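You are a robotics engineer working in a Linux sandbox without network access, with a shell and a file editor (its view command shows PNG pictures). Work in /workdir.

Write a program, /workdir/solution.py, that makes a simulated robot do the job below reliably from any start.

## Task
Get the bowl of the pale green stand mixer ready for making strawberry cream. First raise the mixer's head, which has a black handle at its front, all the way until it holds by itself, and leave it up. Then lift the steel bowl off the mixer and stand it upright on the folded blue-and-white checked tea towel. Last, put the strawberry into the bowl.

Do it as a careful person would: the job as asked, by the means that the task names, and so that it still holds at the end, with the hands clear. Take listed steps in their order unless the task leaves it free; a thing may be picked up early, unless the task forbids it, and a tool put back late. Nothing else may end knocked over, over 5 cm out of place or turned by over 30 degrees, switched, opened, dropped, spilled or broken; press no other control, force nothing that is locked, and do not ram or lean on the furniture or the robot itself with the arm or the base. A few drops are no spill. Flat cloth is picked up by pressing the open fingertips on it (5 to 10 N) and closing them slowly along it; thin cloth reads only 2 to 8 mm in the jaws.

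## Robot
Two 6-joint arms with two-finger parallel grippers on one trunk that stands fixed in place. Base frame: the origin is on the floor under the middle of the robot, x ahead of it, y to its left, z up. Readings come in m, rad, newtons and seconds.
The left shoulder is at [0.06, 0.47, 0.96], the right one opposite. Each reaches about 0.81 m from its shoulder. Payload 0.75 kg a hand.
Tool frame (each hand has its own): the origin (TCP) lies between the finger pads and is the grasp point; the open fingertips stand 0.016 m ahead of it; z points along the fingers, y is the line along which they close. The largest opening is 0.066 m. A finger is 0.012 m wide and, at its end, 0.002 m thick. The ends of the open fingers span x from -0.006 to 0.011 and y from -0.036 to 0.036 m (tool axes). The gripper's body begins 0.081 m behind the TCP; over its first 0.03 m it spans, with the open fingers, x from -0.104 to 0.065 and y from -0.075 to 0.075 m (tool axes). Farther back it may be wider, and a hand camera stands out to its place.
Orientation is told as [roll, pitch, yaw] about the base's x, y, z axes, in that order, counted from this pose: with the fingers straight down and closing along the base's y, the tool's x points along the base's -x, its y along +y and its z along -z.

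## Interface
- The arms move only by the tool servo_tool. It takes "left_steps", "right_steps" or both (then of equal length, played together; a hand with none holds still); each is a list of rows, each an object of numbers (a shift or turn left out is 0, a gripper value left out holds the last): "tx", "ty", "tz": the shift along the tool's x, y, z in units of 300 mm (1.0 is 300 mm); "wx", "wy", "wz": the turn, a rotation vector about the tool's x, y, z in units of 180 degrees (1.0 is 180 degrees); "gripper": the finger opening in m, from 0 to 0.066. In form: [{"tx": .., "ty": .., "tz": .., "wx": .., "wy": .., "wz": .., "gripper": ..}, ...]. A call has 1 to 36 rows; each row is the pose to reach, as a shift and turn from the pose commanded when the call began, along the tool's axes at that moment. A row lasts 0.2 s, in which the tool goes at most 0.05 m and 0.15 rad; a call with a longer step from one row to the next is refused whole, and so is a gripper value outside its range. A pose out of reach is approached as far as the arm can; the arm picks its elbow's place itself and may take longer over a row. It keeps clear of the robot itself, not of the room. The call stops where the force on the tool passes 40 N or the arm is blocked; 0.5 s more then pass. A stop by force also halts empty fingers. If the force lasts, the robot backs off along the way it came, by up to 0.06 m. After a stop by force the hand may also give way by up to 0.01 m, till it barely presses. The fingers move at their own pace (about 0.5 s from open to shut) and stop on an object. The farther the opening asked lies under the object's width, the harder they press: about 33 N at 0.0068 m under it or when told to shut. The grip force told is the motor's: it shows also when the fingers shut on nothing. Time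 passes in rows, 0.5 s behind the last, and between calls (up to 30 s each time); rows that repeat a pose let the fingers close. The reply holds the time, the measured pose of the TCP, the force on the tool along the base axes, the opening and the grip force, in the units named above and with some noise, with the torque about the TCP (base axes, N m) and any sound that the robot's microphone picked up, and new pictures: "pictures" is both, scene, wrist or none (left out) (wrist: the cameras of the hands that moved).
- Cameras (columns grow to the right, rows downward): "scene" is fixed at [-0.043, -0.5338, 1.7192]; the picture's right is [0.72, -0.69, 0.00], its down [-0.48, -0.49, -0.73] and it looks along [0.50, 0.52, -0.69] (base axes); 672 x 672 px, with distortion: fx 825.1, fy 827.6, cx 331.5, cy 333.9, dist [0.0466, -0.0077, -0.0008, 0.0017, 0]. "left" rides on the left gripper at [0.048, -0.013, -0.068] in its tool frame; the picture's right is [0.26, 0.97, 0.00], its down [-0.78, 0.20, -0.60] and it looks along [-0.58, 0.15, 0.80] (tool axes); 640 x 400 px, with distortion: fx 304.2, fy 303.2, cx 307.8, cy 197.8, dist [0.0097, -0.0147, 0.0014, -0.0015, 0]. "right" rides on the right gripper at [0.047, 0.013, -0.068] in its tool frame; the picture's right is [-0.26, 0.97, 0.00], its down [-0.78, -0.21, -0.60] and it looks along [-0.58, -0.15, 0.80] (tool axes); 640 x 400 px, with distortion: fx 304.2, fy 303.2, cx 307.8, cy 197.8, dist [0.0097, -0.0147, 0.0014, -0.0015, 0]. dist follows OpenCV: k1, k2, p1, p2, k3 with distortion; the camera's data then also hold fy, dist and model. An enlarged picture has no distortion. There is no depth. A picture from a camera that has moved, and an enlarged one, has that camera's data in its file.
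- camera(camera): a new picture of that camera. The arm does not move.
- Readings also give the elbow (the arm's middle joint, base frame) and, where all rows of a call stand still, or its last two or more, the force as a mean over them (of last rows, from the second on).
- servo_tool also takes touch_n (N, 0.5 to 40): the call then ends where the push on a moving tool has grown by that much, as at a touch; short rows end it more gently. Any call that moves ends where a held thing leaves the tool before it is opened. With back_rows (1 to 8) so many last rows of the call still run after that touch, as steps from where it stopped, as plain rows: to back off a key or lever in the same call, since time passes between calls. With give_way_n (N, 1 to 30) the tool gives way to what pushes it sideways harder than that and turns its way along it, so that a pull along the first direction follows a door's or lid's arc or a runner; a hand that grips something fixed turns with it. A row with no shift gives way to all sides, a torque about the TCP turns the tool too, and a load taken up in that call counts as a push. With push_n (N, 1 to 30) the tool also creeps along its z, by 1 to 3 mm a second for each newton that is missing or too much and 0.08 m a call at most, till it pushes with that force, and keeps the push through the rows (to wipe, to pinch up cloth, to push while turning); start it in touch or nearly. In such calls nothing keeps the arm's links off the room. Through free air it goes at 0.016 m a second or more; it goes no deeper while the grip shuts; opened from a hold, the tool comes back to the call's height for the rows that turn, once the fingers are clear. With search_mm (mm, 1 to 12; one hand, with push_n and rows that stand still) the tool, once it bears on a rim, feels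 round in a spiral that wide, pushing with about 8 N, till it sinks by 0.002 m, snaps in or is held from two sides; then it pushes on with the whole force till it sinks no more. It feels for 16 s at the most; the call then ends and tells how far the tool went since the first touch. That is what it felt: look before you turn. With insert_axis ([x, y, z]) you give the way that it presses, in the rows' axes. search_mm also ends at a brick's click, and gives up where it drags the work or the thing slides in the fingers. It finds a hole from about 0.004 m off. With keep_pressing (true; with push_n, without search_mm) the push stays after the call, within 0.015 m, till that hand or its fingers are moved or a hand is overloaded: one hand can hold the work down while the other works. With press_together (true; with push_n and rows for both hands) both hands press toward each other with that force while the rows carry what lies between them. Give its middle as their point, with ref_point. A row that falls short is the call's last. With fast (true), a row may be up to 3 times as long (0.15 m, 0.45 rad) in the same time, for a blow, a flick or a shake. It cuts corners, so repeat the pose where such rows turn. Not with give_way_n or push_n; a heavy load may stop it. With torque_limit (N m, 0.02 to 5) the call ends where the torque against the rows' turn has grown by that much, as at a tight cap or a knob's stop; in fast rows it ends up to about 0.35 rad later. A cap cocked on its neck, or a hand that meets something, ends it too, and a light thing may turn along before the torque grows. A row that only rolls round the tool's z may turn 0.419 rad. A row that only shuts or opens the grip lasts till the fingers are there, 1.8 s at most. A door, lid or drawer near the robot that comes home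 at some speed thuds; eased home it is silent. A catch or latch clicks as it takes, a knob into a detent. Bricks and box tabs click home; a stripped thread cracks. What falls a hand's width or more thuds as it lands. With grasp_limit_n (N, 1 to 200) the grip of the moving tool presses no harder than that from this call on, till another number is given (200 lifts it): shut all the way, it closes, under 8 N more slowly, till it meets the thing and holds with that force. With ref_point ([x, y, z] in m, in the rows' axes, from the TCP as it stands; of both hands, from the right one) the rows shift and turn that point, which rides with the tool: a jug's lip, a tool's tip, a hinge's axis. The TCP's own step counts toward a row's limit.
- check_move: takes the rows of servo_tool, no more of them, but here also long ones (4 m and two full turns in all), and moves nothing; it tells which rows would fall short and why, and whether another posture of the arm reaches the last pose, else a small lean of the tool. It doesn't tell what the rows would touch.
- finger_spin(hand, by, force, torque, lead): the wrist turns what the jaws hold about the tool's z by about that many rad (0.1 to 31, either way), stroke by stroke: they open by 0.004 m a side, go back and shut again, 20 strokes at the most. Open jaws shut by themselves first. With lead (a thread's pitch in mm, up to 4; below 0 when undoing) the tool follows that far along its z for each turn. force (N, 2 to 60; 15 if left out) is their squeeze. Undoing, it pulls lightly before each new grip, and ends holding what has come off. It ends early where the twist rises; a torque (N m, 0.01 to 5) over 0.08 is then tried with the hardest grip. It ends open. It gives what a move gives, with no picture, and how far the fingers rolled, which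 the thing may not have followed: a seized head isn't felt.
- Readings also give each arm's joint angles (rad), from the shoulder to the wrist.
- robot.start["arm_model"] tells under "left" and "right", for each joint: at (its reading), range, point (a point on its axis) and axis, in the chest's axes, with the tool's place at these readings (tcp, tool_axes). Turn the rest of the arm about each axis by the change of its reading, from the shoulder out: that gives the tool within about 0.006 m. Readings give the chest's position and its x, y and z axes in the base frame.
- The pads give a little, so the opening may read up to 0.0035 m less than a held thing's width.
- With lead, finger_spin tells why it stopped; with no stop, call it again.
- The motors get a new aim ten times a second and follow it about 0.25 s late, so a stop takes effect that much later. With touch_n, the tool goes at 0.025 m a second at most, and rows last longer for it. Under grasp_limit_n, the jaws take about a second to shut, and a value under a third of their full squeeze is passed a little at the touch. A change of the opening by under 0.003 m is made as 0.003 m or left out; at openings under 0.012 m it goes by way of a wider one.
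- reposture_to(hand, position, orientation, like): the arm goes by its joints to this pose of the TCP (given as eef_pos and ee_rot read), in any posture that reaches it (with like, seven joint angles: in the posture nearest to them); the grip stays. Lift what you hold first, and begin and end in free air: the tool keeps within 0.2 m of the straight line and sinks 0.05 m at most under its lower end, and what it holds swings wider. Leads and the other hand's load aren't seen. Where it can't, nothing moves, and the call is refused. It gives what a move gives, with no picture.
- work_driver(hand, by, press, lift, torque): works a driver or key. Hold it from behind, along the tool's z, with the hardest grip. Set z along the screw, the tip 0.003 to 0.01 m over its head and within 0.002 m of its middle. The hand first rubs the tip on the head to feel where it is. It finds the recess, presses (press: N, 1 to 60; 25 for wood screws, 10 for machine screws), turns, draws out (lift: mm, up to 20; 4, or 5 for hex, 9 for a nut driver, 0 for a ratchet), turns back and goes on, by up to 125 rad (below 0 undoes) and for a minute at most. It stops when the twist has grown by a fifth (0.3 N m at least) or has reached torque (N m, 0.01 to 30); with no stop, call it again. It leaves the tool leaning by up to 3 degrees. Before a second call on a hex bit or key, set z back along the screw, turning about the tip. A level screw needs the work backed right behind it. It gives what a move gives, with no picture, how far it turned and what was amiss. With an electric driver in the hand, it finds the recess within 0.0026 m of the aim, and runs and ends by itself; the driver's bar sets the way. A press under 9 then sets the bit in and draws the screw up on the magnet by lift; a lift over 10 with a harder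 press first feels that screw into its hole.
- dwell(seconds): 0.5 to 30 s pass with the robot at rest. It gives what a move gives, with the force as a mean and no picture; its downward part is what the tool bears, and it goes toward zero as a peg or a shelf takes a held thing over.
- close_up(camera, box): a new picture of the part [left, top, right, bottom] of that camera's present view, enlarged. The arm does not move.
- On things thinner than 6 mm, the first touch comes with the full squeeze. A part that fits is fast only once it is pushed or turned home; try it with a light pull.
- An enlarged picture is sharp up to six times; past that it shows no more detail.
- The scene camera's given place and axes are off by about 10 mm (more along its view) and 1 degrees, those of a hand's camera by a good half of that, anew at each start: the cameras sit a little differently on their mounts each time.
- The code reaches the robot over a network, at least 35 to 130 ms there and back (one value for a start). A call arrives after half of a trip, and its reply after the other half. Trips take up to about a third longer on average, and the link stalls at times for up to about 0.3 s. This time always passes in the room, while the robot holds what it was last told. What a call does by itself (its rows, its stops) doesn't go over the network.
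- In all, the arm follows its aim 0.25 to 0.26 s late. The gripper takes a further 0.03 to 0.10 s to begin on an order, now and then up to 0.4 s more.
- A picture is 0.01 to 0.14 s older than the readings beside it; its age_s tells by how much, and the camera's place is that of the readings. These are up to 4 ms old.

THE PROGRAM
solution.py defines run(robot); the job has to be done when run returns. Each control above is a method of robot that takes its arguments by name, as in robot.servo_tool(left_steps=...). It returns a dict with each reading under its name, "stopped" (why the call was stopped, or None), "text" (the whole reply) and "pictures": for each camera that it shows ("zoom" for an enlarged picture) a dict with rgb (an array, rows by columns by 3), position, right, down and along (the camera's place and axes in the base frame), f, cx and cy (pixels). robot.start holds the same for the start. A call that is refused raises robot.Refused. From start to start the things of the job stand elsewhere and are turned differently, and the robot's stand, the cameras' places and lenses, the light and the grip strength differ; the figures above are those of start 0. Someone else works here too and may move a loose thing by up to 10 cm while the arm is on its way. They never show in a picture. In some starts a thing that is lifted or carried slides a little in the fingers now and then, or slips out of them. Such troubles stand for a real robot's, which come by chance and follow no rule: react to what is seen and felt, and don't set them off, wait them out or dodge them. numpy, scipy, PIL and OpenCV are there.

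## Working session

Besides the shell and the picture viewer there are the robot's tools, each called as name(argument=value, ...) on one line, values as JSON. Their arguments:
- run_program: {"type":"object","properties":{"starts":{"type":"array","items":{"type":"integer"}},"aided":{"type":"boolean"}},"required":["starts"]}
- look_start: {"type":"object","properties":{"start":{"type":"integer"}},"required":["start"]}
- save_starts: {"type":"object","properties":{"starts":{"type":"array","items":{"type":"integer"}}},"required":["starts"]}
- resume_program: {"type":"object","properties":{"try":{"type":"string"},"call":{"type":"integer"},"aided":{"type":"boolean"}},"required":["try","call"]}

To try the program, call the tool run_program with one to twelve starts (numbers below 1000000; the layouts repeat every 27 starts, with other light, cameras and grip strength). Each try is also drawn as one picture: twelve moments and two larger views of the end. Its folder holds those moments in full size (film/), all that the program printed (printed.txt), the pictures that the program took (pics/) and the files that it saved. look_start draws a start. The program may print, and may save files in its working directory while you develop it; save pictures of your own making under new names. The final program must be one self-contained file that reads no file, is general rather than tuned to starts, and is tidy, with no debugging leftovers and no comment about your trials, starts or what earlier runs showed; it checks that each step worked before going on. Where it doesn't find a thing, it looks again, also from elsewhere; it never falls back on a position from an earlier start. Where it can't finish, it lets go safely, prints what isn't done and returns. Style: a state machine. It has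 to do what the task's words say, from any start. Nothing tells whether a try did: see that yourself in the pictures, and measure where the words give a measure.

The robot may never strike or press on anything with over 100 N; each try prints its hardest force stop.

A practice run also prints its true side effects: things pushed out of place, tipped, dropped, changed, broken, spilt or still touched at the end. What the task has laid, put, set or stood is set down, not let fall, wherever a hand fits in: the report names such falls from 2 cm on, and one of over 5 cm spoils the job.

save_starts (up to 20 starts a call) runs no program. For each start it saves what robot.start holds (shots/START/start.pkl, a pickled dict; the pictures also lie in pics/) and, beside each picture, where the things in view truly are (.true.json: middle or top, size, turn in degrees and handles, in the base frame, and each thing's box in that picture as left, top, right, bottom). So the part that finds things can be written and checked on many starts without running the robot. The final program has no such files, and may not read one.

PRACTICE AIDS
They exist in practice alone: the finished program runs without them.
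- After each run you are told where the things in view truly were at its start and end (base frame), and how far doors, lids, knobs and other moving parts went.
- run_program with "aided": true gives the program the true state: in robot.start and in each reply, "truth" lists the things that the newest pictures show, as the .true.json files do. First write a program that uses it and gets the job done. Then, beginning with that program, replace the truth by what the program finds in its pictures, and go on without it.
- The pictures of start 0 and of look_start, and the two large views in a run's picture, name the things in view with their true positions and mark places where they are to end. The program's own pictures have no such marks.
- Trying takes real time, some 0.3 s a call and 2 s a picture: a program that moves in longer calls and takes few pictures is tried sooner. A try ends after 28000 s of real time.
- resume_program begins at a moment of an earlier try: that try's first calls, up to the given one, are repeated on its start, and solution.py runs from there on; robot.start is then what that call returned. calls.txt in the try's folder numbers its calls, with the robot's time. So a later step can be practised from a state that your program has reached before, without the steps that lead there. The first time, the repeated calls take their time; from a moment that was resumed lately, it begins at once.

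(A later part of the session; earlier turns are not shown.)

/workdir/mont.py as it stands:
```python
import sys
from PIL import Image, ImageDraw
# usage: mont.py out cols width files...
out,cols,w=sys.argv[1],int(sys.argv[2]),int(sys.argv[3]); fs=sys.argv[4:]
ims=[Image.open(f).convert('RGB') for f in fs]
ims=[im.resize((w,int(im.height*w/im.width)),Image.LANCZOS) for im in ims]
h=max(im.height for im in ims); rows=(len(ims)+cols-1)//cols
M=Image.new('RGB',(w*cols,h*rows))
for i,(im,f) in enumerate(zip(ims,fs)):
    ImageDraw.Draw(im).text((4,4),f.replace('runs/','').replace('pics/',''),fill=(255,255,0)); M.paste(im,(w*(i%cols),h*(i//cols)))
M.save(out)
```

run_program(starts=[11,1,2], aided=true)

```text
start 11: the program ran to its end; ended at 37 s after 22 calls; force stops 3, the hardest at 40 N; side effects: none; picture: runs/009_start11/film.png
truly, at the start (base frame, m): stand mixer head middle [0.708, -0.056, 1.036], turned to -0.0 degrees (shut 0.0, open 50.0); mixer bowl middle [0.663, -0.126, 0.866], turned -45.0 degrees; folded tea towel middle [0.58, 0.127, 0.758], turned -45.0 degrees; hulled strawberry middle [0.421, -0.133, 0.768], turned -112.0 degrees
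truly, at the end (base frame, m): stand mixer head middle [0.758, -0.006, 1.106], turned to 43.4 degrees (shut 0.0, open 50.0); mixer bowl middle [0.663, -0.126, 0.866], turned -45.0 degrees; folded tea towel middle [0.58, 0.127, 0.758], turned -45.0 degrees; hulled strawberry middle [0.421, -0.133, 0.768], turned -112.0 degrees; stand mixer beater middle [0.641, -0.122, 1.05], turned to 0.0 degrees (shut 0.0, open 180.0); stand mixer middle [0.7, -0.064, 0.862], turned -45.0 degrees
truly, parts that move: stand mixer head turns from 0 (shut) to 50 (open) degrees: -0 at the start, -0 to 43.5 on the way, 43.4 at the end; stand mixer beater turns from 0 (shut) to 180 (open) degrees: 0 at the start, 0 to 0 on the way, 0 at the end; stand mixer speed dial turns from 0 (shut) to 120 (open) degrees: 0 at the start, 0 to 0 on the way, 0 at the end
1  0.   -0.53 -1.54]
angle 16.12240601735988
   #13 t=23 r rows=4 F=[-21.4, -13.9, -11.7] w=0.0066 g=23.2 p [239   1 178] q [ 0.52  0.44  1.41  0.   -0.46 -1.53]
angle 26.285667018586803
   #14 t=25 r rows=5 F=[-26.2, -16.5, -14.9] w=0.0063 g=24.2 p [205   1 219] q [ 0.53  0.55  1.13 -0.01 -0.36 -1.5 ]
angle 36.47114930405176
   #15 t=27 r rows=9 F=[23.4, 15.6, 9.0] w=0.0059 g=24.4 ['stopped in row 8 (right hand): the force on the tool passed its limit at 40 N (the readings are from after the stop); the commanded pose is now the measured one'] p [172   0 247] q [ 0.55  0.72  0.78  0.03 -0.25 -1.52]
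angle 44.75569308925532
   #16 t=28 r rows=7 F=[17.6, 10.3, 8.4] w=0.0059 g=23.8 ['stopped in row 4 (right hand): the force on the tool passed its limit at 40 N (the readings are from after the stop); the commanded pose is now the measured one'] p [169   0 248] q [ 0.55  0.74  0.75  0.02 -0.23 -1.51]
angle 45.23240990919998
   #17 t=29 r rows=6 F=[25.6, 18.4, 10.9] w=0.0059 g=23.7 ['stopped in row 4 (right hand): the force on the tool passed its limit at 40 N (the readings are from after the stop); the commanded pose is now the measured one'] p [167   1 249] q [ 0.55  0.75  0.72  0.02 -0.22 -1.5 ]
angle 45.684544059591985
== release_handle call 17 cpu 4 {'r head': (43.5, [0.758, -0.006, 1.106], None), 'r bowl': (None, [0.663, -0.126, 0.866], 0), ' towel': (None, [0.58, 0.127, 0.758], 0), 'wberry': (None, [0.421, -0.133, 0.768], 0), 'beater': (0.0, [0.641, -0.122, 1.05], None), 'd dial': (0.0, [0.812, -0.055, 1.038], None), ' mixer': (None, [0.7, -0.064, 0.862], 0), ' table': (None, [0.776, -0.143, 0.375], 0)}
   #18 t=30 r rows=1 F=[27.9, 19.0, 9.7] w=0.0059 g=23.9 p [168   0 249] q [ 0.55  0.75  0.72  0.   -0.23 -1.49]
   #19 t=32 r rows=3 F=[3.5, 2.2, 2.8] w=0.0241 g=0.0 p [168   0 249] q [ 0.55  0.75  0.72  0.   -0.23 -1.49]
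   #20 t=35 r rows=10 F=[20.3, 13.0, 2.7] w=0.0241 g=0.1 p [253 -21 242] q [ 0.55  0.37  1.39  0.02 -0.51 -1.51]
   #21 t=37 r rows=3 F=[-1.1, -0.5, -0.2] w=0.0653 g=0.0 p [253 -22 242] q [ 0.55  0.37  1.39  0.02 -0.51 -1.5 ]
== check_head call 21 cpu 4 {'r head': (43.4, [0.758, -0.006, 1.106], None), 'r bowl': (None, [0.663, -0.126, 0.866], 0), ' towel': (None, [0.58, 0.127, 0.758], 0), 'wberry': (None, [0.421, -0.133, 0.768], 0), 'beater': (0.0, [0.641, -0.122, 1.05], None), 'd dial': (0.0, [0.812, -0.055, 1.038], None), ' mixer': (None, [0.7, -0.064, 0.862], 0), ' table': (None, [0.776, -0.143, 0.375], 0)}
seen angle 43.35350320553294

start 1: the program ran to its end; ended at 49 s after 29 calls; force stops 14, the hardest at 40 N; side effects: mixer head was not taken as far as it goes; picture: runs/009_start1/film.png
truly, at the start (base frame, m): stand mixer head middle [0.64, 0.261, 1.036], turned to -0.0 degrees (shut 0.0, open 50.0); mixer bowl middle [0.658, 0.18, 0.866], turned 0.0 degrees; folded tea towel middle [0.42, 0.3, 0.758], turned 0.0 degrees; hulled strawberry middle [0.474, -0.026, 0.768], turned -145.0 degrees
truly, at the end (base frame, m): stand mixer head middle [0.64, 0.261, 1.036], turned to 0.2 degrees (shut 0.0, open 50.0); mixer bowl middle [0.658, 0.18, 0.866], turned 0.0 degrees; folded tea towel middle [0.42, 0.3, 0.758], turned 0.0 degrees; hulled strawberry middle [0.474, -0.026, 0.768], turned -145.0 degrees; stand mixer beater middle [0.64, 0.18, 0.882], turned to -0.0 degrees (shut 0.0, open 180.0); stand mixer speed dial middle [0.713, 0.335, 1.038], turned to 0.0 degrees (shut 0.0, open 120.0); stand mixer middle [0.64, 0.25, 0.862], turned 0.0 degrees
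truly, parts that move: stand mixer head turns from 0 (shut) to 50 (open) degrees: -0 at the start, -0 to 0.5 on the way, 0.2 at the end; stand mixer beater turns from 0 (shut) to 180 (open) degrees: 0 at the start, 0 to 0 on the way, -0 at the end; stand mixer speed dial turns from 0 (shut) to 120 (open) degrees: 0 at the start, 0 to 0 on the way, 0 at the end
.55 -1.12 -0.24]
angle 0.03405338279489384
   #21 t=38 l rows=6 F=[6.2, -6.7, 0.2] w=0.0107 g=32.9 ['stopped in row 6 (left hand): the force on the tool passed its limit at 40 N (the readings are from after the stop); the commanded pose is now the measured one'] p [294 -30  57] q [-0.88  0.91  0.84 -1.52 -1.13 -0.25]
angle 0.4530131089347927
   #22 t=40 l rows=6 F=[5.2, -3.7, 0.9] w=0.0107 g=33.0 ['stopped in row 6 (left hand): the force on the tool passed its limit at 40 N (the readings are from after the stop); the commanded pose is now the measured one'] p [293 -29  58] q [-0.87  0.9   0.84 -1.53 -1.12 -0.24]
angle 0.6367629657515321
   #23 t=42 l rows=6 F=[6.0, -8.0, 0.5] w=0.0107 g=32.8 ['stopped in row 6 (left hand): the force on the tool passed its limit at 40 N (the readings are from after the stop); the commanded pose is now the measured one'] p [293 -30  57] q [-0.87  0.9   0.84 -1.54 -1.12 -0.25]
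angle 0.4524368575732294
   #24 t=43 l rows=6 F=[6.3, -4.4, 0.4] w=0.0107 g=33.1 ['stopped in row 6 (left hand): the force on the tool passed its limit at 40 N (the readings are from after the stop); the commanded pose is now the measured one'] p [293 -30  57] q [-0.87  0.9   0.84 -1.54 -1.12 -0.25]
angle 0.48705780011141586
== release_handle call 24 cpu 4 {'r head': (0.4, [0.64, 0.261, 1.036], None), 'r bowl': (None, [0.658, 0.18, 0.866], 0), ' towel': (None, [0.42, 0.3, 0.758], 0), 'wberry': (None, [0.474, -0.026, 0.768], 0), 'beater': (0.0, [0.64, 0.179, 0.883], None), 'd dial': (0.0, [0.713, 0.335, 1.038], None), ' mixer': (None, [0.64, 0.25, 0.862], 0), ' table': (None, [0.75, 0.248, 0.375], 0)}
   #25 t=44 l rows=1 F=[22.6, -22.4, -1.0] w=0.0104 g=32.8 p [293 -30  56] q [-0.87  0.9   0.86 -1.52 -1.12 -0.26]
   #26 t=46 l rows=3 F=[3.2, -1.8, -4.3] w=0.0244 g=0.1 p [292 -31  57] q [-0.88  0.9   0.86 -1.52 -1.13 -0.26]
   #27 t=48 l rows=7 F=[13.3, -19.6, -3.0] w=0.0244 g=0.1 p [ 315 -122   80] q [-1.04  0.74  1.11 -1.48 -1.31 -0.31]
   #28 t=49 l rows=3 F=[9.9, -15.9, -3.2] w=0.0659 g=0.1 p [ 314 -122   82] q [-1.04  0.74  1.11 -1.48 -1.31 -0.31]
== check_head call 28 cpu 4 {'r head': (0.2, [0.64, 0.261, 1.036], None), 'r bowl': (None, [0.658, 0.18, 0.866], 0), ' towel': (None, [0.42, 0.3, 0.758], 0), 'wberry': (None, [0.474, -0.026, 0.768], 0), 'beater': (-0.0, [0.64, 0.18, 0.882], None), 'd dial': (0.0, [0.713, 0.335, 1.038], None), ' mixer': (None, [0.64, 0.25, 0.862], 0), ' table': (None, [0.75, 0.248, 0.375], 0)}
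seen angle 1.9543567525636927

start 2: the program ran to its end; ended at 33 s after 24 calls; force stops 1, the hardest at 40 N; side effects: none; picture: runs/009_start2/film.png
truly, at the start (base frame, m): stand mixer head middle [0.637, -0.127, 1.036], turned to -0.0 degrees (shut 0.0, open 50.0); mixer bowl middle [0.593, -0.197, 0.866], turned -45.0 degrees; folded tea towel middle [0.509, 0.057, 0.758], turned -45.0 degrees; hulled strawberry middle [0.381, -0.081, 0.768], turned 86.0 degrees
truly, at the end (base frame, m): stand mixer head middle [0.697, -0.066, 1.112], turned to 50.0 degrees (shut 0.0, open 50.0); mixer bowl middle [0.593, -0.197, 0.866], turned -45.0 degrees; folded tea towel middle [0.509, 0.057, 0.758], turned -45.0 degrees; hulled strawberry middle [0.381, -0.081, 0.768], turned 86.0 degrees; stand mixer beater middle [0.577, -0.187, 1.074], turned to 0.0 degrees (shut 0.0, open 180.0)
truly, parts that move: stand mixer head turns from 0 (shut) to 50 (open) degrees: -0 at the start, -0 to 50 on the way, 50 at the end; stand mixer beater turns from 0 (shut) to 180 (open) degrees: 0 at the start, 0 to 0 on the way, 0 at the end
13 cpu 4 {'r head': (-0.0, [0.637, -0.127, 1.036], None), 'r bowl': (None, [0.593, -0.197, 0.866], 0), ' towel': (None, [0.509, 0.057, 0.758], 0), 'wberry': (None, [0.381, -0.081, 0.768], 0), 'beater': (-0.0, [0.58, -0.184, 0.881], None), ' mixer': (None, [0.629, -0.134, 0.862], 0), ' table': (None, [0.706, -0.214, 0.375], 0)}
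   #14 t=20 r rows=5 F=[-7.5, -4.9, -15.9] w=0.0078 g=23.7 p [288   0  93] q [ 0.45  0.08  2.15  0.   -0.68 -1.55]
angle 7.577072944771111
   #15 t=22 r rows=4 F=[-4.4, -5.0, -15.9] w=0.0074 g=23.9 p [267   0 139] q [ 0.46  0.07  2.03  0.   -0.62 -1.54]
angle 17.045766592930622
   #16 t=23 r rows=5 F=[-17.9, -9.9, -8.8] w=0.0074 g=23.9 p [239   0 183] q [ 0.48  0.11  1.86 -0.01 -0.53 -1.51]
angle 27.11207073121594
   #17 t=24 r rows=4 F=[-17.9, -10.3, -12.0] w=0.0074 g=24.0 p [204   1 221] q [ 0.5   0.19  1.65  0.01 -0.47 -1.52]
angle 36.9744603538122
   #18 t=26 r rows=5 F=[-19.8, -11.8, -13.2] w=0.007 g=24.3 p [162   0 255] q [ 0.51  0.31  1.4   0.   -0.39 -1.5 ]
angle 47.094245692474274
   #19 t=28 r rows=3 F=[0.2, 0.4, 2.0] w=0.0066 g=24.0 ['stopped in row 3 (right hand): the force on the tool passed its limit at 40 N (the readings are from after the stop); the commanded pose is now the measured one'] p [141   1 266] q [ 0.52  0.39  1.25  0.01 -0.33 -1.5 ]
angle 51.75273882683941
== release_handle call 19 cpu 4 {'r head': (50.0, [0.697, -0.066, 1.112], None), 'r bowl': (None, [0.593, -0.197, 0.866], 0), ' towel': (None, [0.509, 0.057, 0.758], 0), 'wberry': (None, [0.381, -0.081, 0.768], 0), 'beater': (0.0, [0.577, -0.187, 1.074], None), ' mixer': (None, [0.629, -0.134, 0.862], 0), ' table': (None, [0.706, -0.214, 0.375], 0)}
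   #20 t=28 r rows=1 F=[2.8, 1.1, -0.5] w=0.0066 g=24.1 p [141   1 265] q [ 0.52  0.39  1.25  0.01 -0.33 -1.5 ]
   #21 t=30 r rows=3 F=[7.7, 2.8, 3.2] w=0.0246 g=0.0 p [141   1 267] q [ 0.52  0.39  1.25  0.02 -0.34 -1.5 ]
   #22 t=32 r rows=7 F=[14.0, 9.1, 3.9] w=0.0246 g=0.2 p [227 -23 266] q [ 0.52  0.09  1.69 -0.02 -0.48 -1.48]
   #23 t=33 r rows=3 F=[14.1, 9.2, 2.1] w=0.0659 g=0.1 p [227 -24 265] q [ 0.52  0.09  1.69 -0.02 -0.49 -1.48]
== check_head call 23 cpu 4 {'r head': (50.0, [0.697, -0.066, 1.112], None), 'r bowl': (None, [0.593, -0.197, 0.866], 0), ' towel': (None, [0.509, 0.057, 0.758], 0), 'wberry': (None, [0.381, -0.081, 0.768], 0), 'beater': (0.0, [0.577, -0.187, 1.074], None), ' mixer': (None, [0.629, -0.134, 0.862], 0), ' table': (None, [0.706, -0.214, 0.375], 0)}
seen angle 50.2341539677576
```

```bash
cd /workdir; cat > show.sh <<'E'
#!/bin/bash
sed -E "s/the force on the tool passed its limit at 40 N \(the readings are from after the stop\); the commanded pose is now the measured one/FORCE/; s/, 'beater'.*//; s/\{'r head'.*'r bowl'/{'bowl'/; s/ \((left|right) hand\)//" /workdir/runs/$1/printed.txt | cut -c1-${2:-200}
E
chmod +x show.sh; ./show.sh 009_start1 | head -32; ./show.sh 009_start11 | head -24; ./show.sh 009_start2 | grep look; ls runs/009_start1; rm -f /tmp/a.png; python mont.py /tmp/a.png 3 640 $(find runs/009_start1 runs/009_start11 -name 'fit_*.jpg' | sort)
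```

```text
== find_mixer call 0 cpu 0 {'bowl': (None, [0.658, 0.18, 0.866], 0), ' towel': (None, [0.42, 0.3, 0.758], 0), 'wberry': (None, [0.474, -0.026, 0.768], 0)}
== grasp_handle call 0 cpu 3 {'bowl': (None, [0.658, 0.18, 0.866], 0), ' towel': (None, [0.42, 0.3, 0.758], 0), 'wberry': (None, [0.474, -0.026, 0.768], 0)}
   #1 t=5 l rows=11 F=[-11.0, 9.3, -5.7] w=0.0659 g=0.1 p [ 224 -167  124] q [-0.68  0.05  1.56  0.04  0.74 -1.14]
  look#2 left True head:72/82 handle:19/39 rim:39/40 foot:4/11 shift [  9.4 -12.4  10.9] [ 1.8 -1.1 -1.6] |z| 1.3 mixer err [-1. -8. -0.  5.]
   #3 t=10 l rows=18 F=[-10.1, 17.9, 0.6] w=0.0659 g=0.1 p [ 317 -115   52] q [-1.04  0.79  1.1  -1.49 -1.33 -0.32]
  look#4 left True head:115/155 handle:34/39 rim:58/60 foot:0/3 shift [-4.3 -6.9 -5. ] [0.2 1.3 1.7] |z| 1.7 mixer err [ 8. -9. -3. -0.]
   #5 t=12 l rows=4 F=[-15.1, 18.5, 0.6] w=0.0659 g=0.0 p [310 -71  56] q [-0.95  0.87  0.94 -1.49 -1.23 -0.25]
  look#6 left True head:123/151 handle:23/40 rim:45/50 foot:1/3 shift [-0.2 -0.3  0.4] [0.1 0.  0.2] |z| 0.6 mixer err [ 8. -8. -3. -1.]
   #7 t=14 l rows=3 F=[-11.2, 15.5, 1.2] w=0.04 g=0.1 p [309 -70  56] q [-0.95  0.87  0.94 -1.48 -1.23 -0.26]
   #8 t=15 l rows=2 F=[-15.1, 18.0, 0.6] w=0.04 g=0.1 p [304 -58  56] q [-0.93  0.88  0.92 -1.48 -1.2  -0.25]
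   #9 t=16 l rows=3 F=[-18.6, 20.4, -0.4] w=0.04 g=0.1 p [297 -29  56] q [-0.88  0.95  0.79 -1.49 -1.15 -0.18]
   #10 t=17 l rows=3 F=[-18.0, 20.0, 0.6] w=0.0107 g=33.4 p [297 -29  56] q [-0.88  0.95  0.79 -1.49 -1.15 -0.18]
== raise_head call 10 cpu 4 {'bowl': (None, [0.658, 0.18, 0.866], 0), ' towel': (None, [0.42, 0.3, 0.758], 0), 'wberry': (None, [0.474, -0.026, 0.768], 0)
   #11 t=19 l rows=6 F=[4.8, -4.8, 0.7] w=0.0107 g=33.1 ['stopped in row 6: FORCE'] p [296 -29  55] q [-0.88  0.92  0.8  -1.56 -1.12 -0.23]
angle -0.02876363900685709
   #12 t=21 l rows=7 F=[5.1, -5.4, -0.1] w=0.0107 g=33.1 ['stopped in row 7: FORCE'] p [296 -29  57] q [-0.88  0.92  0.81 -1.55 -1.12 -0.23]
angle 0.3360748875013569
   #13 t=23 l rows=6 F=[4.6, -3.8, -0.1] w=0.0107 g=33.3 ['stopped in row 6: FORCE'] p [296 -29  57] q [-0.88  0.92  0.82 -1.54 -1.12 -0.24]
angle 0.3596035511866401
   #14 t=25 l rows=6 F=[4.4, -2.6, -0.5] w=0.0107 g=33.2 ['stopped in row 6: FORCE'] p [296 -29  55] q [-0.88  0.92  0.82 -1.56 -1.12 -0.24]
angle -0.0697400851888573
   #15 t=27 l rows=7 F=[5.2, -5.2, -0.5] w=0.0107 g=33.4 ['stopped in row 7: FORCE'] p [295 -29  57] q [-0.88  0.92  0.82 -1.54 -1.13 -0.24]
angle 0.3513167499763529
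   #16 t=29 l rows=6 F=[3.5, -2.1, -0.7] w=0.0107 g=32.7 ['stopped in row 6: FORCE'] p [296 -30  56] q [-0.88  0.91  0.83 -1.55 -1.12 -0.25]
angle 0.10581823044960008
   #17 t=31 l rows=6 F=[4.3, -3.7, -0.3] w=0.0107 g=33.4 ['stopped in row 6: FORCE'] p [295 -29  56] q [-0.88  0.91  0.83 -1.55 -1.12 -0.24]
angle 0.2355922188932884
   #18 t=32 l rows=6 F=[5.8, -4.4, -0.6] w=0.0107 g=33.1 ['stopped in row 6: FORCE'] p [295 -30  58] q [-0.88  0.91  0.83 -1.54 -1.12 -0.24]
angle 0.4575254946763279
   #19 t=34 l rows=6 F=[5.1, -4.9, 0.6] w=0.0107 g=33.3 ['stopped in row 6: FORCE'] p [295 -30  56] q [-0.88  0.91  0.83 -1.55 -1.12 -0.25]
angle 0.2606506651913472
   #20 t=36 l rows=6 F=[6.0, -5.6, 1.0] w=0.0107 g=33.0 ['stopped in row 6: FORCE'] p [295 -30  55] q [-0.88  0.91  0.83 -1.55 -1.12 -0.24]
== find_mixer call 0 cpu 0 {'bowl': (None, [0.663, -0.126, 0.866], 0), ' towel': (None, [0.58, 0.127, 0.758], 0), 'wberry': (None, [0.421, -0.133, 0.768], 0)}
== grasp_handle call 0 cpu 3 {'bowl': (None, [0.663, -0.126, 0.866], 0), ' towel': (None, [0.58, 0.127, 0.758], 0), 'wberry': (None, [0.421, -0.133, 0.768], 0)}
   #1 t=5 r rows=11 F=[2.4, -1.5, 6.2] w=0.066 g=0.1 p [449  21 121] q [-0.    0.12  1.59  1.02  1.24  0.06]
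  look#2 right True head:85/104 handle:24/40 rim:43/48 foot:2/15 shift [ 3.1 21.   7.4] [ 0.7  2.4 -1.5] |z| 1.6 mixer err [10. -3. -1. -9.]
   #3 t=12 r rows=28 F=[3.4, 1.7, 6.1] w=0.066 g=0.0 p [389 -22  53] q [ 0.49  0.14  2.21  0.   -0.78 -1.57]
  look#4 right True head:68/72 handle:32/40 rim:5/5 foot:0/0 shift [ 3.3 -1.2 -2.8] [-0.3  0.  -0.3] |z| 1.1 mixer err [13. -2. -1. -8.]
   #5 t=14 r rows=4 F=[-12.7, -7.8, 0.7] w=0.066 g=0.1 p [346 -15  56] q [ 0.5   0.26  2.03  0.01 -0.72 -1.58]
  look#6 right True head:37/52 handle:26/37 rim:4/4 foot:0/0 shift [-0.1 -0.2 -0.2] [0.  0.1 0. ] |z| 0.3 mixer err [13. -2. -0. -8.]
   #7 t=15 r rows=3 F=[-12.2, -7.9, 1.1] w=0.0399 g=0.1 p [344 -14  55] q [ 0.5   0.26  2.02  0.01 -0.72 -1.58]
   #8 t=16 r rows=2 F=[-12.9, -7.1, 1.5] w=0.0399 g=0.0 p [331  -8  56] q [ 0.49  0.3   1.96 -0.   -0.68 -1.57]
   #9 t=17 r rows=4 F=[-14.8, -7.2, 0.7] w=0.0399 g=0.1 p [302   1  56] q [ 0.49  0.38  1.83 -0.   -0.64 -1.57]
   #10 t=19 r rows=3 F=[-14.8, -8.2, 1.0] w=0.0083 g=24.0 p [301   2  55] q [ 0.5   0.38  1.83  0.01 -0.64 -1.58]
== raise_head call 10 cpu 4 {'bowl': (None, [0.663, -0.126, 0.866], 0), ' towel': (None, [0.58, 0.127, 0.758], 0), 'wberry': (None, [0.421, -0.133, 0.768], 0)
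   #11 t=20 r rows=5 F=[-8.8, -7.5, -14.8] w=0.0073 g=24.3 p [286   2  87] q [ 0.5   0.38  1.74  0.   -0.57 -1.56]
angle 6.424654277464252
   #12 t=22 r rows=5 F=[-18.3, -11.4, -10.4] w=0.0069 g=23.7 p [267   2 133] q [ 0.51  0.39  1.61  0.   -0.53 -1.54]
angle 16.12240601735988
   #13 t=23 r rows=4 F=[-21.4, -13.9, -11.7] w=0.0066 g=23.2 p [239   1 178] q [ 0.52  0.44  1.41  0.   -0.46 -1.53]
angle 26.285667018586803
   #14 t=25 r rows=5 F=[-26.2, -16.5, -14.9] w=0.0063 g=24.2 p [205   1 219] q [ 0.53  0.55  1.13 -0.01 -0.36 -1.5 ]
angle 36.47114930405176
   #15 t=27 r rows=9 F=[23.4, 15.6, 9.0] w=0.0059 g=24.4 ['stopped in row 8: FORCE'] p [172   0 247] q [ 0.55  0.72  0.78  0.03 -0.25 -1.52]
angle 44.75569308925532
   #16 t=28 r rows=7 F=[17.6, 10.3, 8.4] w=0.0059 g=23.8 ['stopped in row 4: FORCE'] p [169   0 248] q [ 0.55  0.74  0.75  0.02 -0.23 -1.51]
  look#2 right True head:134/148 handle:17/40 rim:57/57 foot:8/11 shift [ 4.2 13.8 -5.2] [ 2.5 -1.2  0.9] |z| 1.2 mixer err [ 2. -4. -2.  5.]
  look#4 right True head:54/59 handle:26/31 rim:6/9 foot:0/3 shift [ 2.2 -5.8  0.1] [-0.6  0.6  1.5] |z| 1.6 mixer err [ 6. -2. -2. -1.]
  look#7 right True head:30/57 handle:26/37 rim:3/7 foot:0/0 shift [-0.2 -0.2 -0.8] [-0.   0.1  0. ] |z| 0.6 mixer err [ 7. -1. -1. -1.]
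calls.txt
film
film.png
fit_002.jpg
fit_004.jpg
fit_006.jpg
pics
printed.txt
solution.py
state_000_find_mixer.pkl
state_000_grasp_handle.pkl
state_010_raise_head.pkl
state_024_release_handle.pkl
state_028_check_head.pkl
state_029_end.pkl
```

View /tmp/a.png

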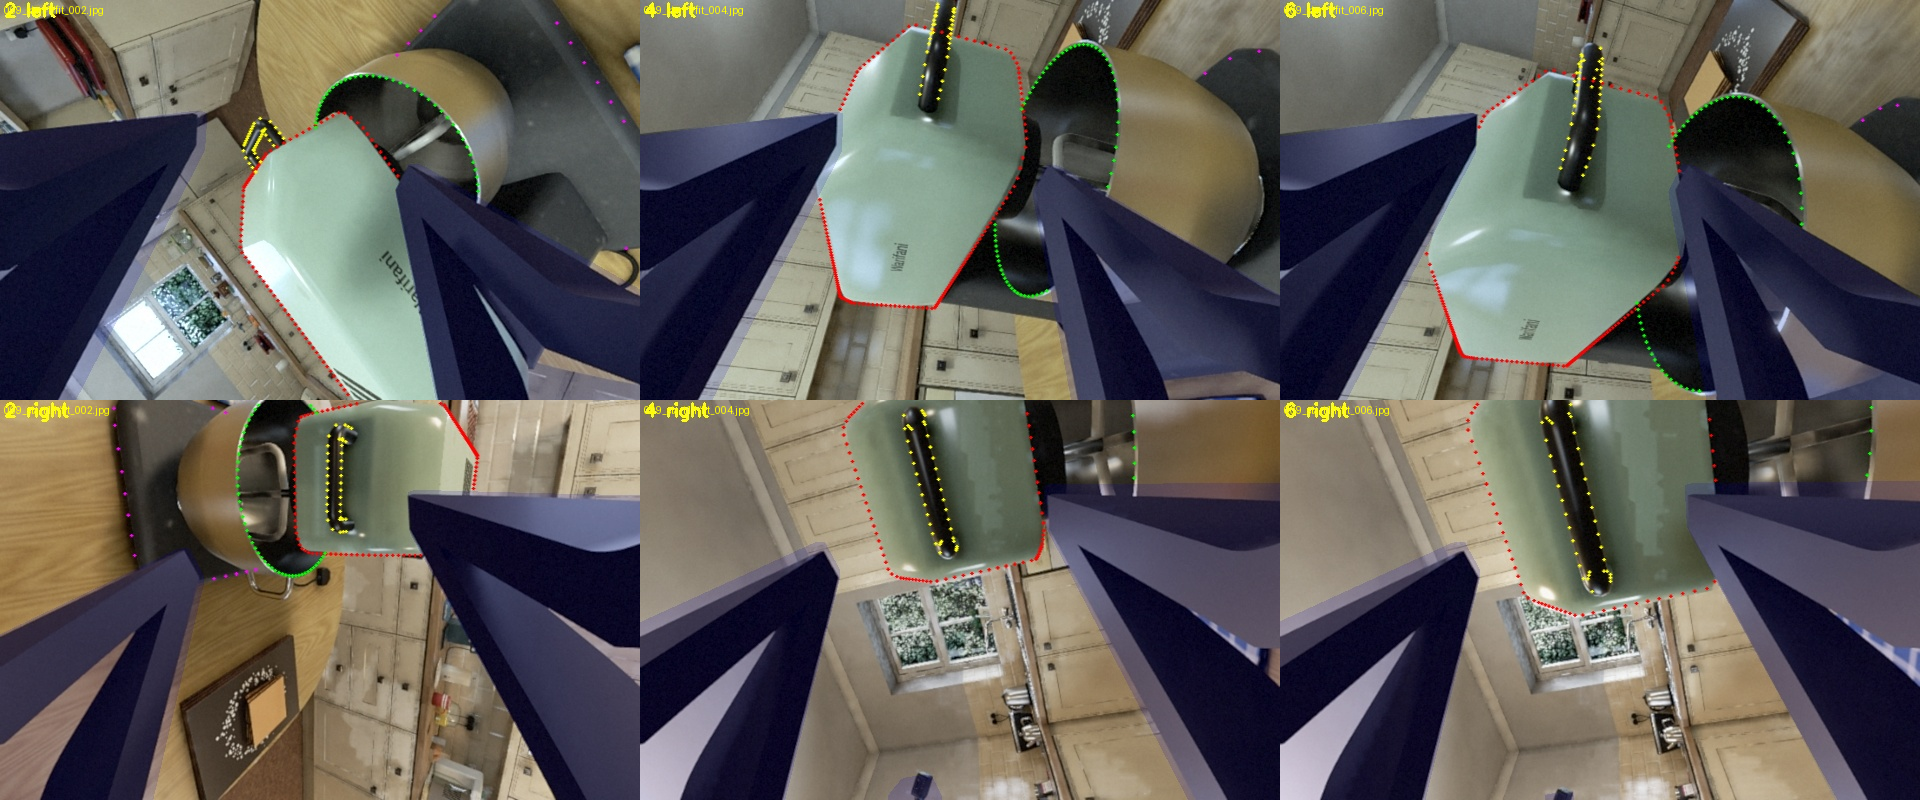

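```bash
cd /workdir/dev && ls -la && wc -l *.py && cat build.sh && cat a_base.py b_shapes.py
```

```text
total 224
drwxr-xr-x 2 agent agent  4096 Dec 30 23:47 .
drwxr-xr-x 8 agent agent  4096 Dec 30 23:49 ..
-rw-r--r-- 1 agent agent  4549 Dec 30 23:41 a_base.py
-rw-r--r-- 1 agent agent  1003 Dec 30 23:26 an5.py
-rw-r--r-- 1 agent agent   935 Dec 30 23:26 an5b.py
-rw-r--r-- 1 agent agent  1791 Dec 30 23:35 an8.py
-rw-r--r-- 1 agent agent  1094 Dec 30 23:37 an9.py
-rw-r--r-- 1 agent agent  3190 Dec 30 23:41 b_shapes.py
-rwxr-xr-x 1 agent agent   431 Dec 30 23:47 build.sh
-rw-r--r-- 1 agent agent 10863 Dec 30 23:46 c_view.py
-rw-r--r-- 1 agent agent  1004 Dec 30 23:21 col.py
-rw-r--r-- 1 agent agent  7373 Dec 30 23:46 d_arm.py
-rw-r--r-- 1 agent agent  1350 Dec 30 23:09 e1.py
-rw-r--r-- 1 agent agent  1346 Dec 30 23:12 e2.py
-rw-r--r-- 1 agent agent  1029 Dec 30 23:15 e3.py
-rw-r--r-- 1 agent agent  1414 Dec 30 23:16 e4.py
-rw-r--r-- 1 agent agent  1420 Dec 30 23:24 e5.py
-rw-r--r-- 1 agent agent  9463 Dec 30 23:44 e_world.py
-rw-r--r-- 1 agent agent  8389 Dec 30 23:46 f_plan.py
-rw-r--r-- 1 agent agent  9194 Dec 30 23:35 fit2.pkl
-rw-r--r-- 1 agent agent  7447 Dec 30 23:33 fit2.py
-rw-r--r-- 1 agent agent  2854 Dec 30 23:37 fit3.py
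-rw-r--r-- 1 agent agent  3490 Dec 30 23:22 fit_head.py
-rw-r--r-- 1 agent agent  9637 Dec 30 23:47 g_job.py
-rw-r--r-- 1 agent agent  1969 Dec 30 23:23 geo.py
-rw-r--r-- 1 agent agent  1016 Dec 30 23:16 grid.py
-rw-r--r-- 1 agent agent  2710 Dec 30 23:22 head0.pkl
-rw-r--r-- 1 agent agent  4623 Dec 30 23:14 kin.py
-rwxr-xr-x 1 agent agent    55 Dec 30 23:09 mk.sh
-rw-r--r-- 1 agent agent  2150 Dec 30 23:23 ov.py
-rw-r--r-- 1 agent agent   736 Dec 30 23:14 p1.py
-rw-r--r-- 1 agent agent   560 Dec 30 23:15 p2.py
-rw-r--r-- 1 agent agent   975 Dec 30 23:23 p3.py
-rw-r--r-- 1 agent agent  1511 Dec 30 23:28 t1.py
-rw-r--r-- 1 agent agent   978 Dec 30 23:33 t2.py
-rw-r--r-- 1 agent agent   770 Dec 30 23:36 t3.py
-rw-r--r-- 1 agent agent  1369 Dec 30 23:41 t4.py
-rw-r--r-- 1 agent agent   745 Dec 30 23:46 t5.py
-rw-r--r-- 1 agent agent  1580 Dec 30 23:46 util.py
-rw-r--r-- 1 agent agent  2717 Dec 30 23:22 vis.py
-rw-r--r-- 1 agent agent  4838 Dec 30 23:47 z_dev.py
   141 a_base.py
    16 an5.py
    18 an5b.py
    28 an8.py
    15 an9.py
    51 b_shapes.py
   204 c_view.py
    12 col.py
   166 d_arm.py
    23 e1.py
    24 e2.py
    19 e3.py
    26 e4.py
    22 e5.py
   196 e_world.py
   166 f_plan.py
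    90 fit2.py
    39 fit3.py
    52 fit_head.py
   219 g_job.py
    22 geo.py
    14 grid.py
    82 kin.py
    22 ov.py
    15 p1.py
     9 p2.py
    17 p3.py
    19 t1.py
    10 t2.py
    10 t3.py
    14 t4.py
     6 t5.py
    24 util.py
    42 vis.py
    65 z_dev.py
  1898 total
#!/bin/bash
# build.sh [final] | build.sh dev [extra.py] [state.pkl first_state]
cd /workdir/dev
cat a_base.py b_shapes.py c_view.py d_arm.py e_world.py f_plan.py g_job.py > ../solution.py
if [ "$1" = dev ]; then cat z_dev.py >> ../solution.py; [ -n "$2" ] && [ "$2" != - ] && cat $2 >> ../solution.py
 if [ -n "$3" ]; then echo "RESUME='$(base64 -w0 $3)'; FIRST='$4'" >> ../solution.py; fi; fi
python -m py_compile ../solution.py
import copy
import itertools

import cv2
import numpy as np
from scipy.spatial import ConvexHull
from scipy.spatial.transform import Rotation

# ---------------------------------------------------------------- geometry

UP = np.array([0.0, 0.0, 1.0])
FLAT = np.array([1.0, 1.0, 0.0])
DEG = np.pi / 180
norm, inv = np.linalg.norm, np.linalg.inv


def unit(v):
    return np.asarray(v, float) / norm(v)


def turn(vector):
    """Rotation matrix of a rotation vector."""
    return cv2.Rodrigues(np.asarray(vector, float))[0]


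def turn_vector(matrix):
    return cv2.Rodrigues(np.ascontiguousarray(matrix))[0].ravel()


def about_y(a):
    return np.array([[np.cos(a), 0, np.sin(a)], [0, 1, 0], [-np.sin(a), 0, np.cos(a)]])


def about_z(a):
    return np.array([[np.cos(a), -np.sin(a), 0], [np.sin(a), np.cos(a), 0], [0, 0, 1]])


def heading(a):
    return np.array([np.cos(a), np.sin(a), 0.0])


def azimuth(v):
    return np.arctan2(v[1], v[0])


def tool_axes(pointing, closing):
    """Tool orientation with the fingers along `pointing`, closing as near `closing` as possible."""
    z = unit(pointing)
    y = unit(closing - z * (z @ closing))
    return np.column_stack([np.cross(y, z), y, z])


def pose(position=(0, 0, 0), axes=np.eye(3)):
    matrix = np.eye(4)
    matrix[:3, :3], matrix[:3, 3] = axes, position
    return matrix


def placed(matrix, points):
    return np.asarray(points) @ matrix[:3, :3].T + matrix[:3, 3]


def shifted(matrix, shift):
    return pose(matrix[:3, 3] + shift, matrix[:3, :3])


def nudged(matrix, x):
    """A pose shifted by x[:3] and turned by x[3:] about its own origin."""
    return pose(matrix[:3, 3] + x[:3], turn(x[3:]) @ matrix[:3, :3])


def gap(a, b):
    """The nudge that takes pose a to pose b."""
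    return np.r_[b[:3, 3] - a[:3, 3], turn_vector(b[:3, :3] @ a[:3, :3].T)]


def mirrored(points):
    return np.vstack([points, np.array(points) * [1, -1, 1]])


def ring(radius, z, count=32):
    return np.array([heading(a) * radius + UP * z for a in np.arange(count) * 2 * np.pi / count])


def lattice(xs, ys, zs, pitch):
    ticks = [np.linspace(a, b, int(np.ceil((b - a) / pitch)) + 1) for a, b in (xs, ys, zs)]
    return np.array(np.meshgrid(*ticks)).reshape(3, -1).T


class Solid:
    """The convex hull of some points."""

    def __init__(self, points):
        self.points = np.asarray(points, float)
        self.hull = ConvexHull(self.points)
        self.planes = np.unique(self.hull.equations.round(6), axis=0)

    def distance(self, points):
        """A lower bound of each point's distance; negative inside."""
        return (points @ self.planes[:, :3].T + self.planes[:, 3]).max(-1)

    def hides(self, eye, points, margin=0.0):
        """Whether the solid, grown by margin, lies between the eye and each point."""
        start = self.planes[:, :3] @ eye + self.planes[:, 3] - margin
        slope = (points - eye) @ self.planes[:, :3].T
        t = -start / np.where(np.abs(slope) < 1e-9, 1e-9, slope)
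        enter = np.where(slope < 0, t, 0).max(1)
        leave = np.where(slope >= 0, t, 1).min(1)
        return enter < leave

    def outline(self, eye, pitch):
        """Points of the silhouette, with its direction and the outward normal at each."""
        faces = self.hull.equations
        seen = faces[:, :3] @ eye + faces[:, 3] > 0
        rows = []
        for face, corner in zip(*np.nonzero(seen[:, None] & ~seen[self.hull.neighbors])):
            a, b = self.points[np.delete(self.hull.simplices[face], corner)]
            outward = faces[face, :3] + faces[self.hull.neighbors[face, corner], :3]
            count = max(1, round(norm(b - a) / pitch))
            rows += [(a + (b - a) * (k + 0.5) / count, unit(b - a), outward) for k in range(count)]
        return np.array(rows).reshape(-1, 3, 3)


def tube_outline(path, radius, eye, pitch):
    """Like Solid.outline, for a round rod bent along a path."""
    rows = []
    for a, b in zip(path[:-1], path[1:]):
        count = max(1, round(norm(b - a) / pitch))
        for k in range(count):
            middle = a + (b - a) * (k + 0.5) / count
            across = unit(np.cross(b - a, middle - eye))
            rows += [(middle + s * radius * across, unit(b - a), s * across) for s in (1, -1)]
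    return np.array(rows)


def circle_outline(middle, radius):
    """Like Solid.outline, for a circle round the z axis of a pose."""
    outward = ring(1.0, 0.0, 90) @ middle[:3, :3].T
    return np.stack([middle[:3, 3] + radius * outward, np.cross(middle[:3, 2], outward), outward], 1)


# ---------------------------------------------------------------- shapes (m)
# All work is laid out in the mixer's frame: origin on the head's hinge, x toward the handle, z up.

HEAD = mirrored([
    (-0.0307, 0.046, 0.028), (-0.026, 0.0523, 0.029), (-0.0334, 0.0584, 0.1), (-0.0335, 0.042, 0.114),
    (0.001, 0.0544, -0.003), (0.005, 0.0622, 0.0006), (-0.005, 0.0625, 0.109), (-0.021, 0.0565, 0.1156),
    (0.225, 0.0543, 0.116), (0.219, 0.062, 0.111), (0.25, 0.0555, -0.0037), (0.251, 0.0639, 0.002),
    (0.2665, 0.059, 0.075), (0.269, 0.04, -0.0032), (0.2703, 0.0562, 0.0033), (0.2744, 0.0488, 0.0768)])
HANDLE = np.array([(x, y, 0.056) for x, y in (
    (0.277, -0.034), (0.293, -0.034), (0.299, -0.0315), (0.3015, -0.0255),
    (0.3015, 0.0255), (0.299, 0.0315), (0.293, 0.034), (0.277, 0.034))])
HANDLE_RADIUS = 0.005
HEAD_TRAVEL = 50 * DEG
BEATER = mirrored([(x, y, z) for x in (0.2, 0.21)
                   for y, z in ((0.026, -0.17), (0.055, -0.125), (0.06, -0.065), (0.01, -0.04))])
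HUB = np.vstack([ring(0.048, z, 12) for z in (0, -0.024)]) + [0.205, 0, 0]
COLUMN = mirrored([(x, 0.055, z) for x in (-0.035, 0.08) for z in (-0.2, 0)])
FOOT = mirrored([(x, y - inset, z) for z, inset in ((-0.233, 0.006), (-0.215, 0), (-0.197, 0.011))
                 for x, y in ((-0.038 + inset, 0.095), (-0.008, 0.124), (0.282, 0.124), (0.312 - inset, 0.095))])
TABLE = -0.233
USUAL_TABLE_HEIGHT = 0.75

# The bowl is placed by the middle of its rim; its wall is given as (radius, height).
SEAT = np.array([0.205, 0.0, -0.042])
BOWL_WALL = np.array([(0.1, 0), (0.0985, -0.045), (0.09, -0.085), (0.072, -0.117), (0.047, -0.14), (0, -0.14)])
BOWL = np.vstack([ring(r, z, 20) for r, z in BOWL_WALL[:-1]] + [ring(0.055, -0.15, 12)])
BOWL_RADIUS, BOWL_HEIGHT, BOWL_DEPTH = 0.0985, 0.15, 0.14
TOWEL_SIDE, TOWEL_HEIGHT = 0.158, 0.017
TOWEL = lattice((-TOWEL_SIDE / 2, TOWEL_SIDE / 2), (-TOWEL_SIDE / 2, TOWEL_SIDE / 2), (0.005, 0.01), 1)
BERRY_RADIUS, BERRY_HEIGHT = 0.017, 0.036

# The hand in its tool frame: rail, both cameras and the wrist motor; then one shut finger, and its outline.
HAND_BODY = np.vstack([lattice((-0.019, 0.019), (-0.075, 0.075), (-0.095, -0.07), 0.02),
                       lattice((0.041, 0.064), (-0.024, 0.024), (-0.09, -0.068), 0.025),
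                       lattice((-0.112, -0.036), (-0.021, 0.021), (-0.133, -0.095), 0.026),
                       lattice((-0.036, 0.02), (-0.025, 0.025), (-0.22, -0.095), 0.032)])
FINGER = np.array([(x, y, z) for z, xs, ys in (
    (0.016, (-0.003, 0.009), (0, 0.002)), (0, (-0.009, 0.013), (0.0015, 0.009)),
    (-0.015, (-0.015, 0.016), (0.003, 0.016)), (-0.03, (-0.022, 0.02), (0.0045, 0.023)),
    (-0.045, (-0.027, 0.028), (0.006, 0.026)), (-0.06, (-0.02, 0.02), (0.007, 0.026))) for x in xs for y in ys])
FINGER_WEDGE = np.array([
    (-0.0013, 0, 0.016), (0.0084, 0, 0.016), (-0.003, 0.002, 0.016), (0.0084, 0.0016, 0.016),
    (-0.0279, 0.0069, -0.06), (0.025, 0.0302, -0.06), (-0.0142, 0.0369, -0.06), (0.0234, 0.0346, -0.06)])
OPEN = 0.066


def fingers(opening, shape=FINGER):
    """The two fingers' points, one row of them for each finger."""
    return mirrored(shape + [0, opening / 2, 0]).reshape(2, -1, 3)
```

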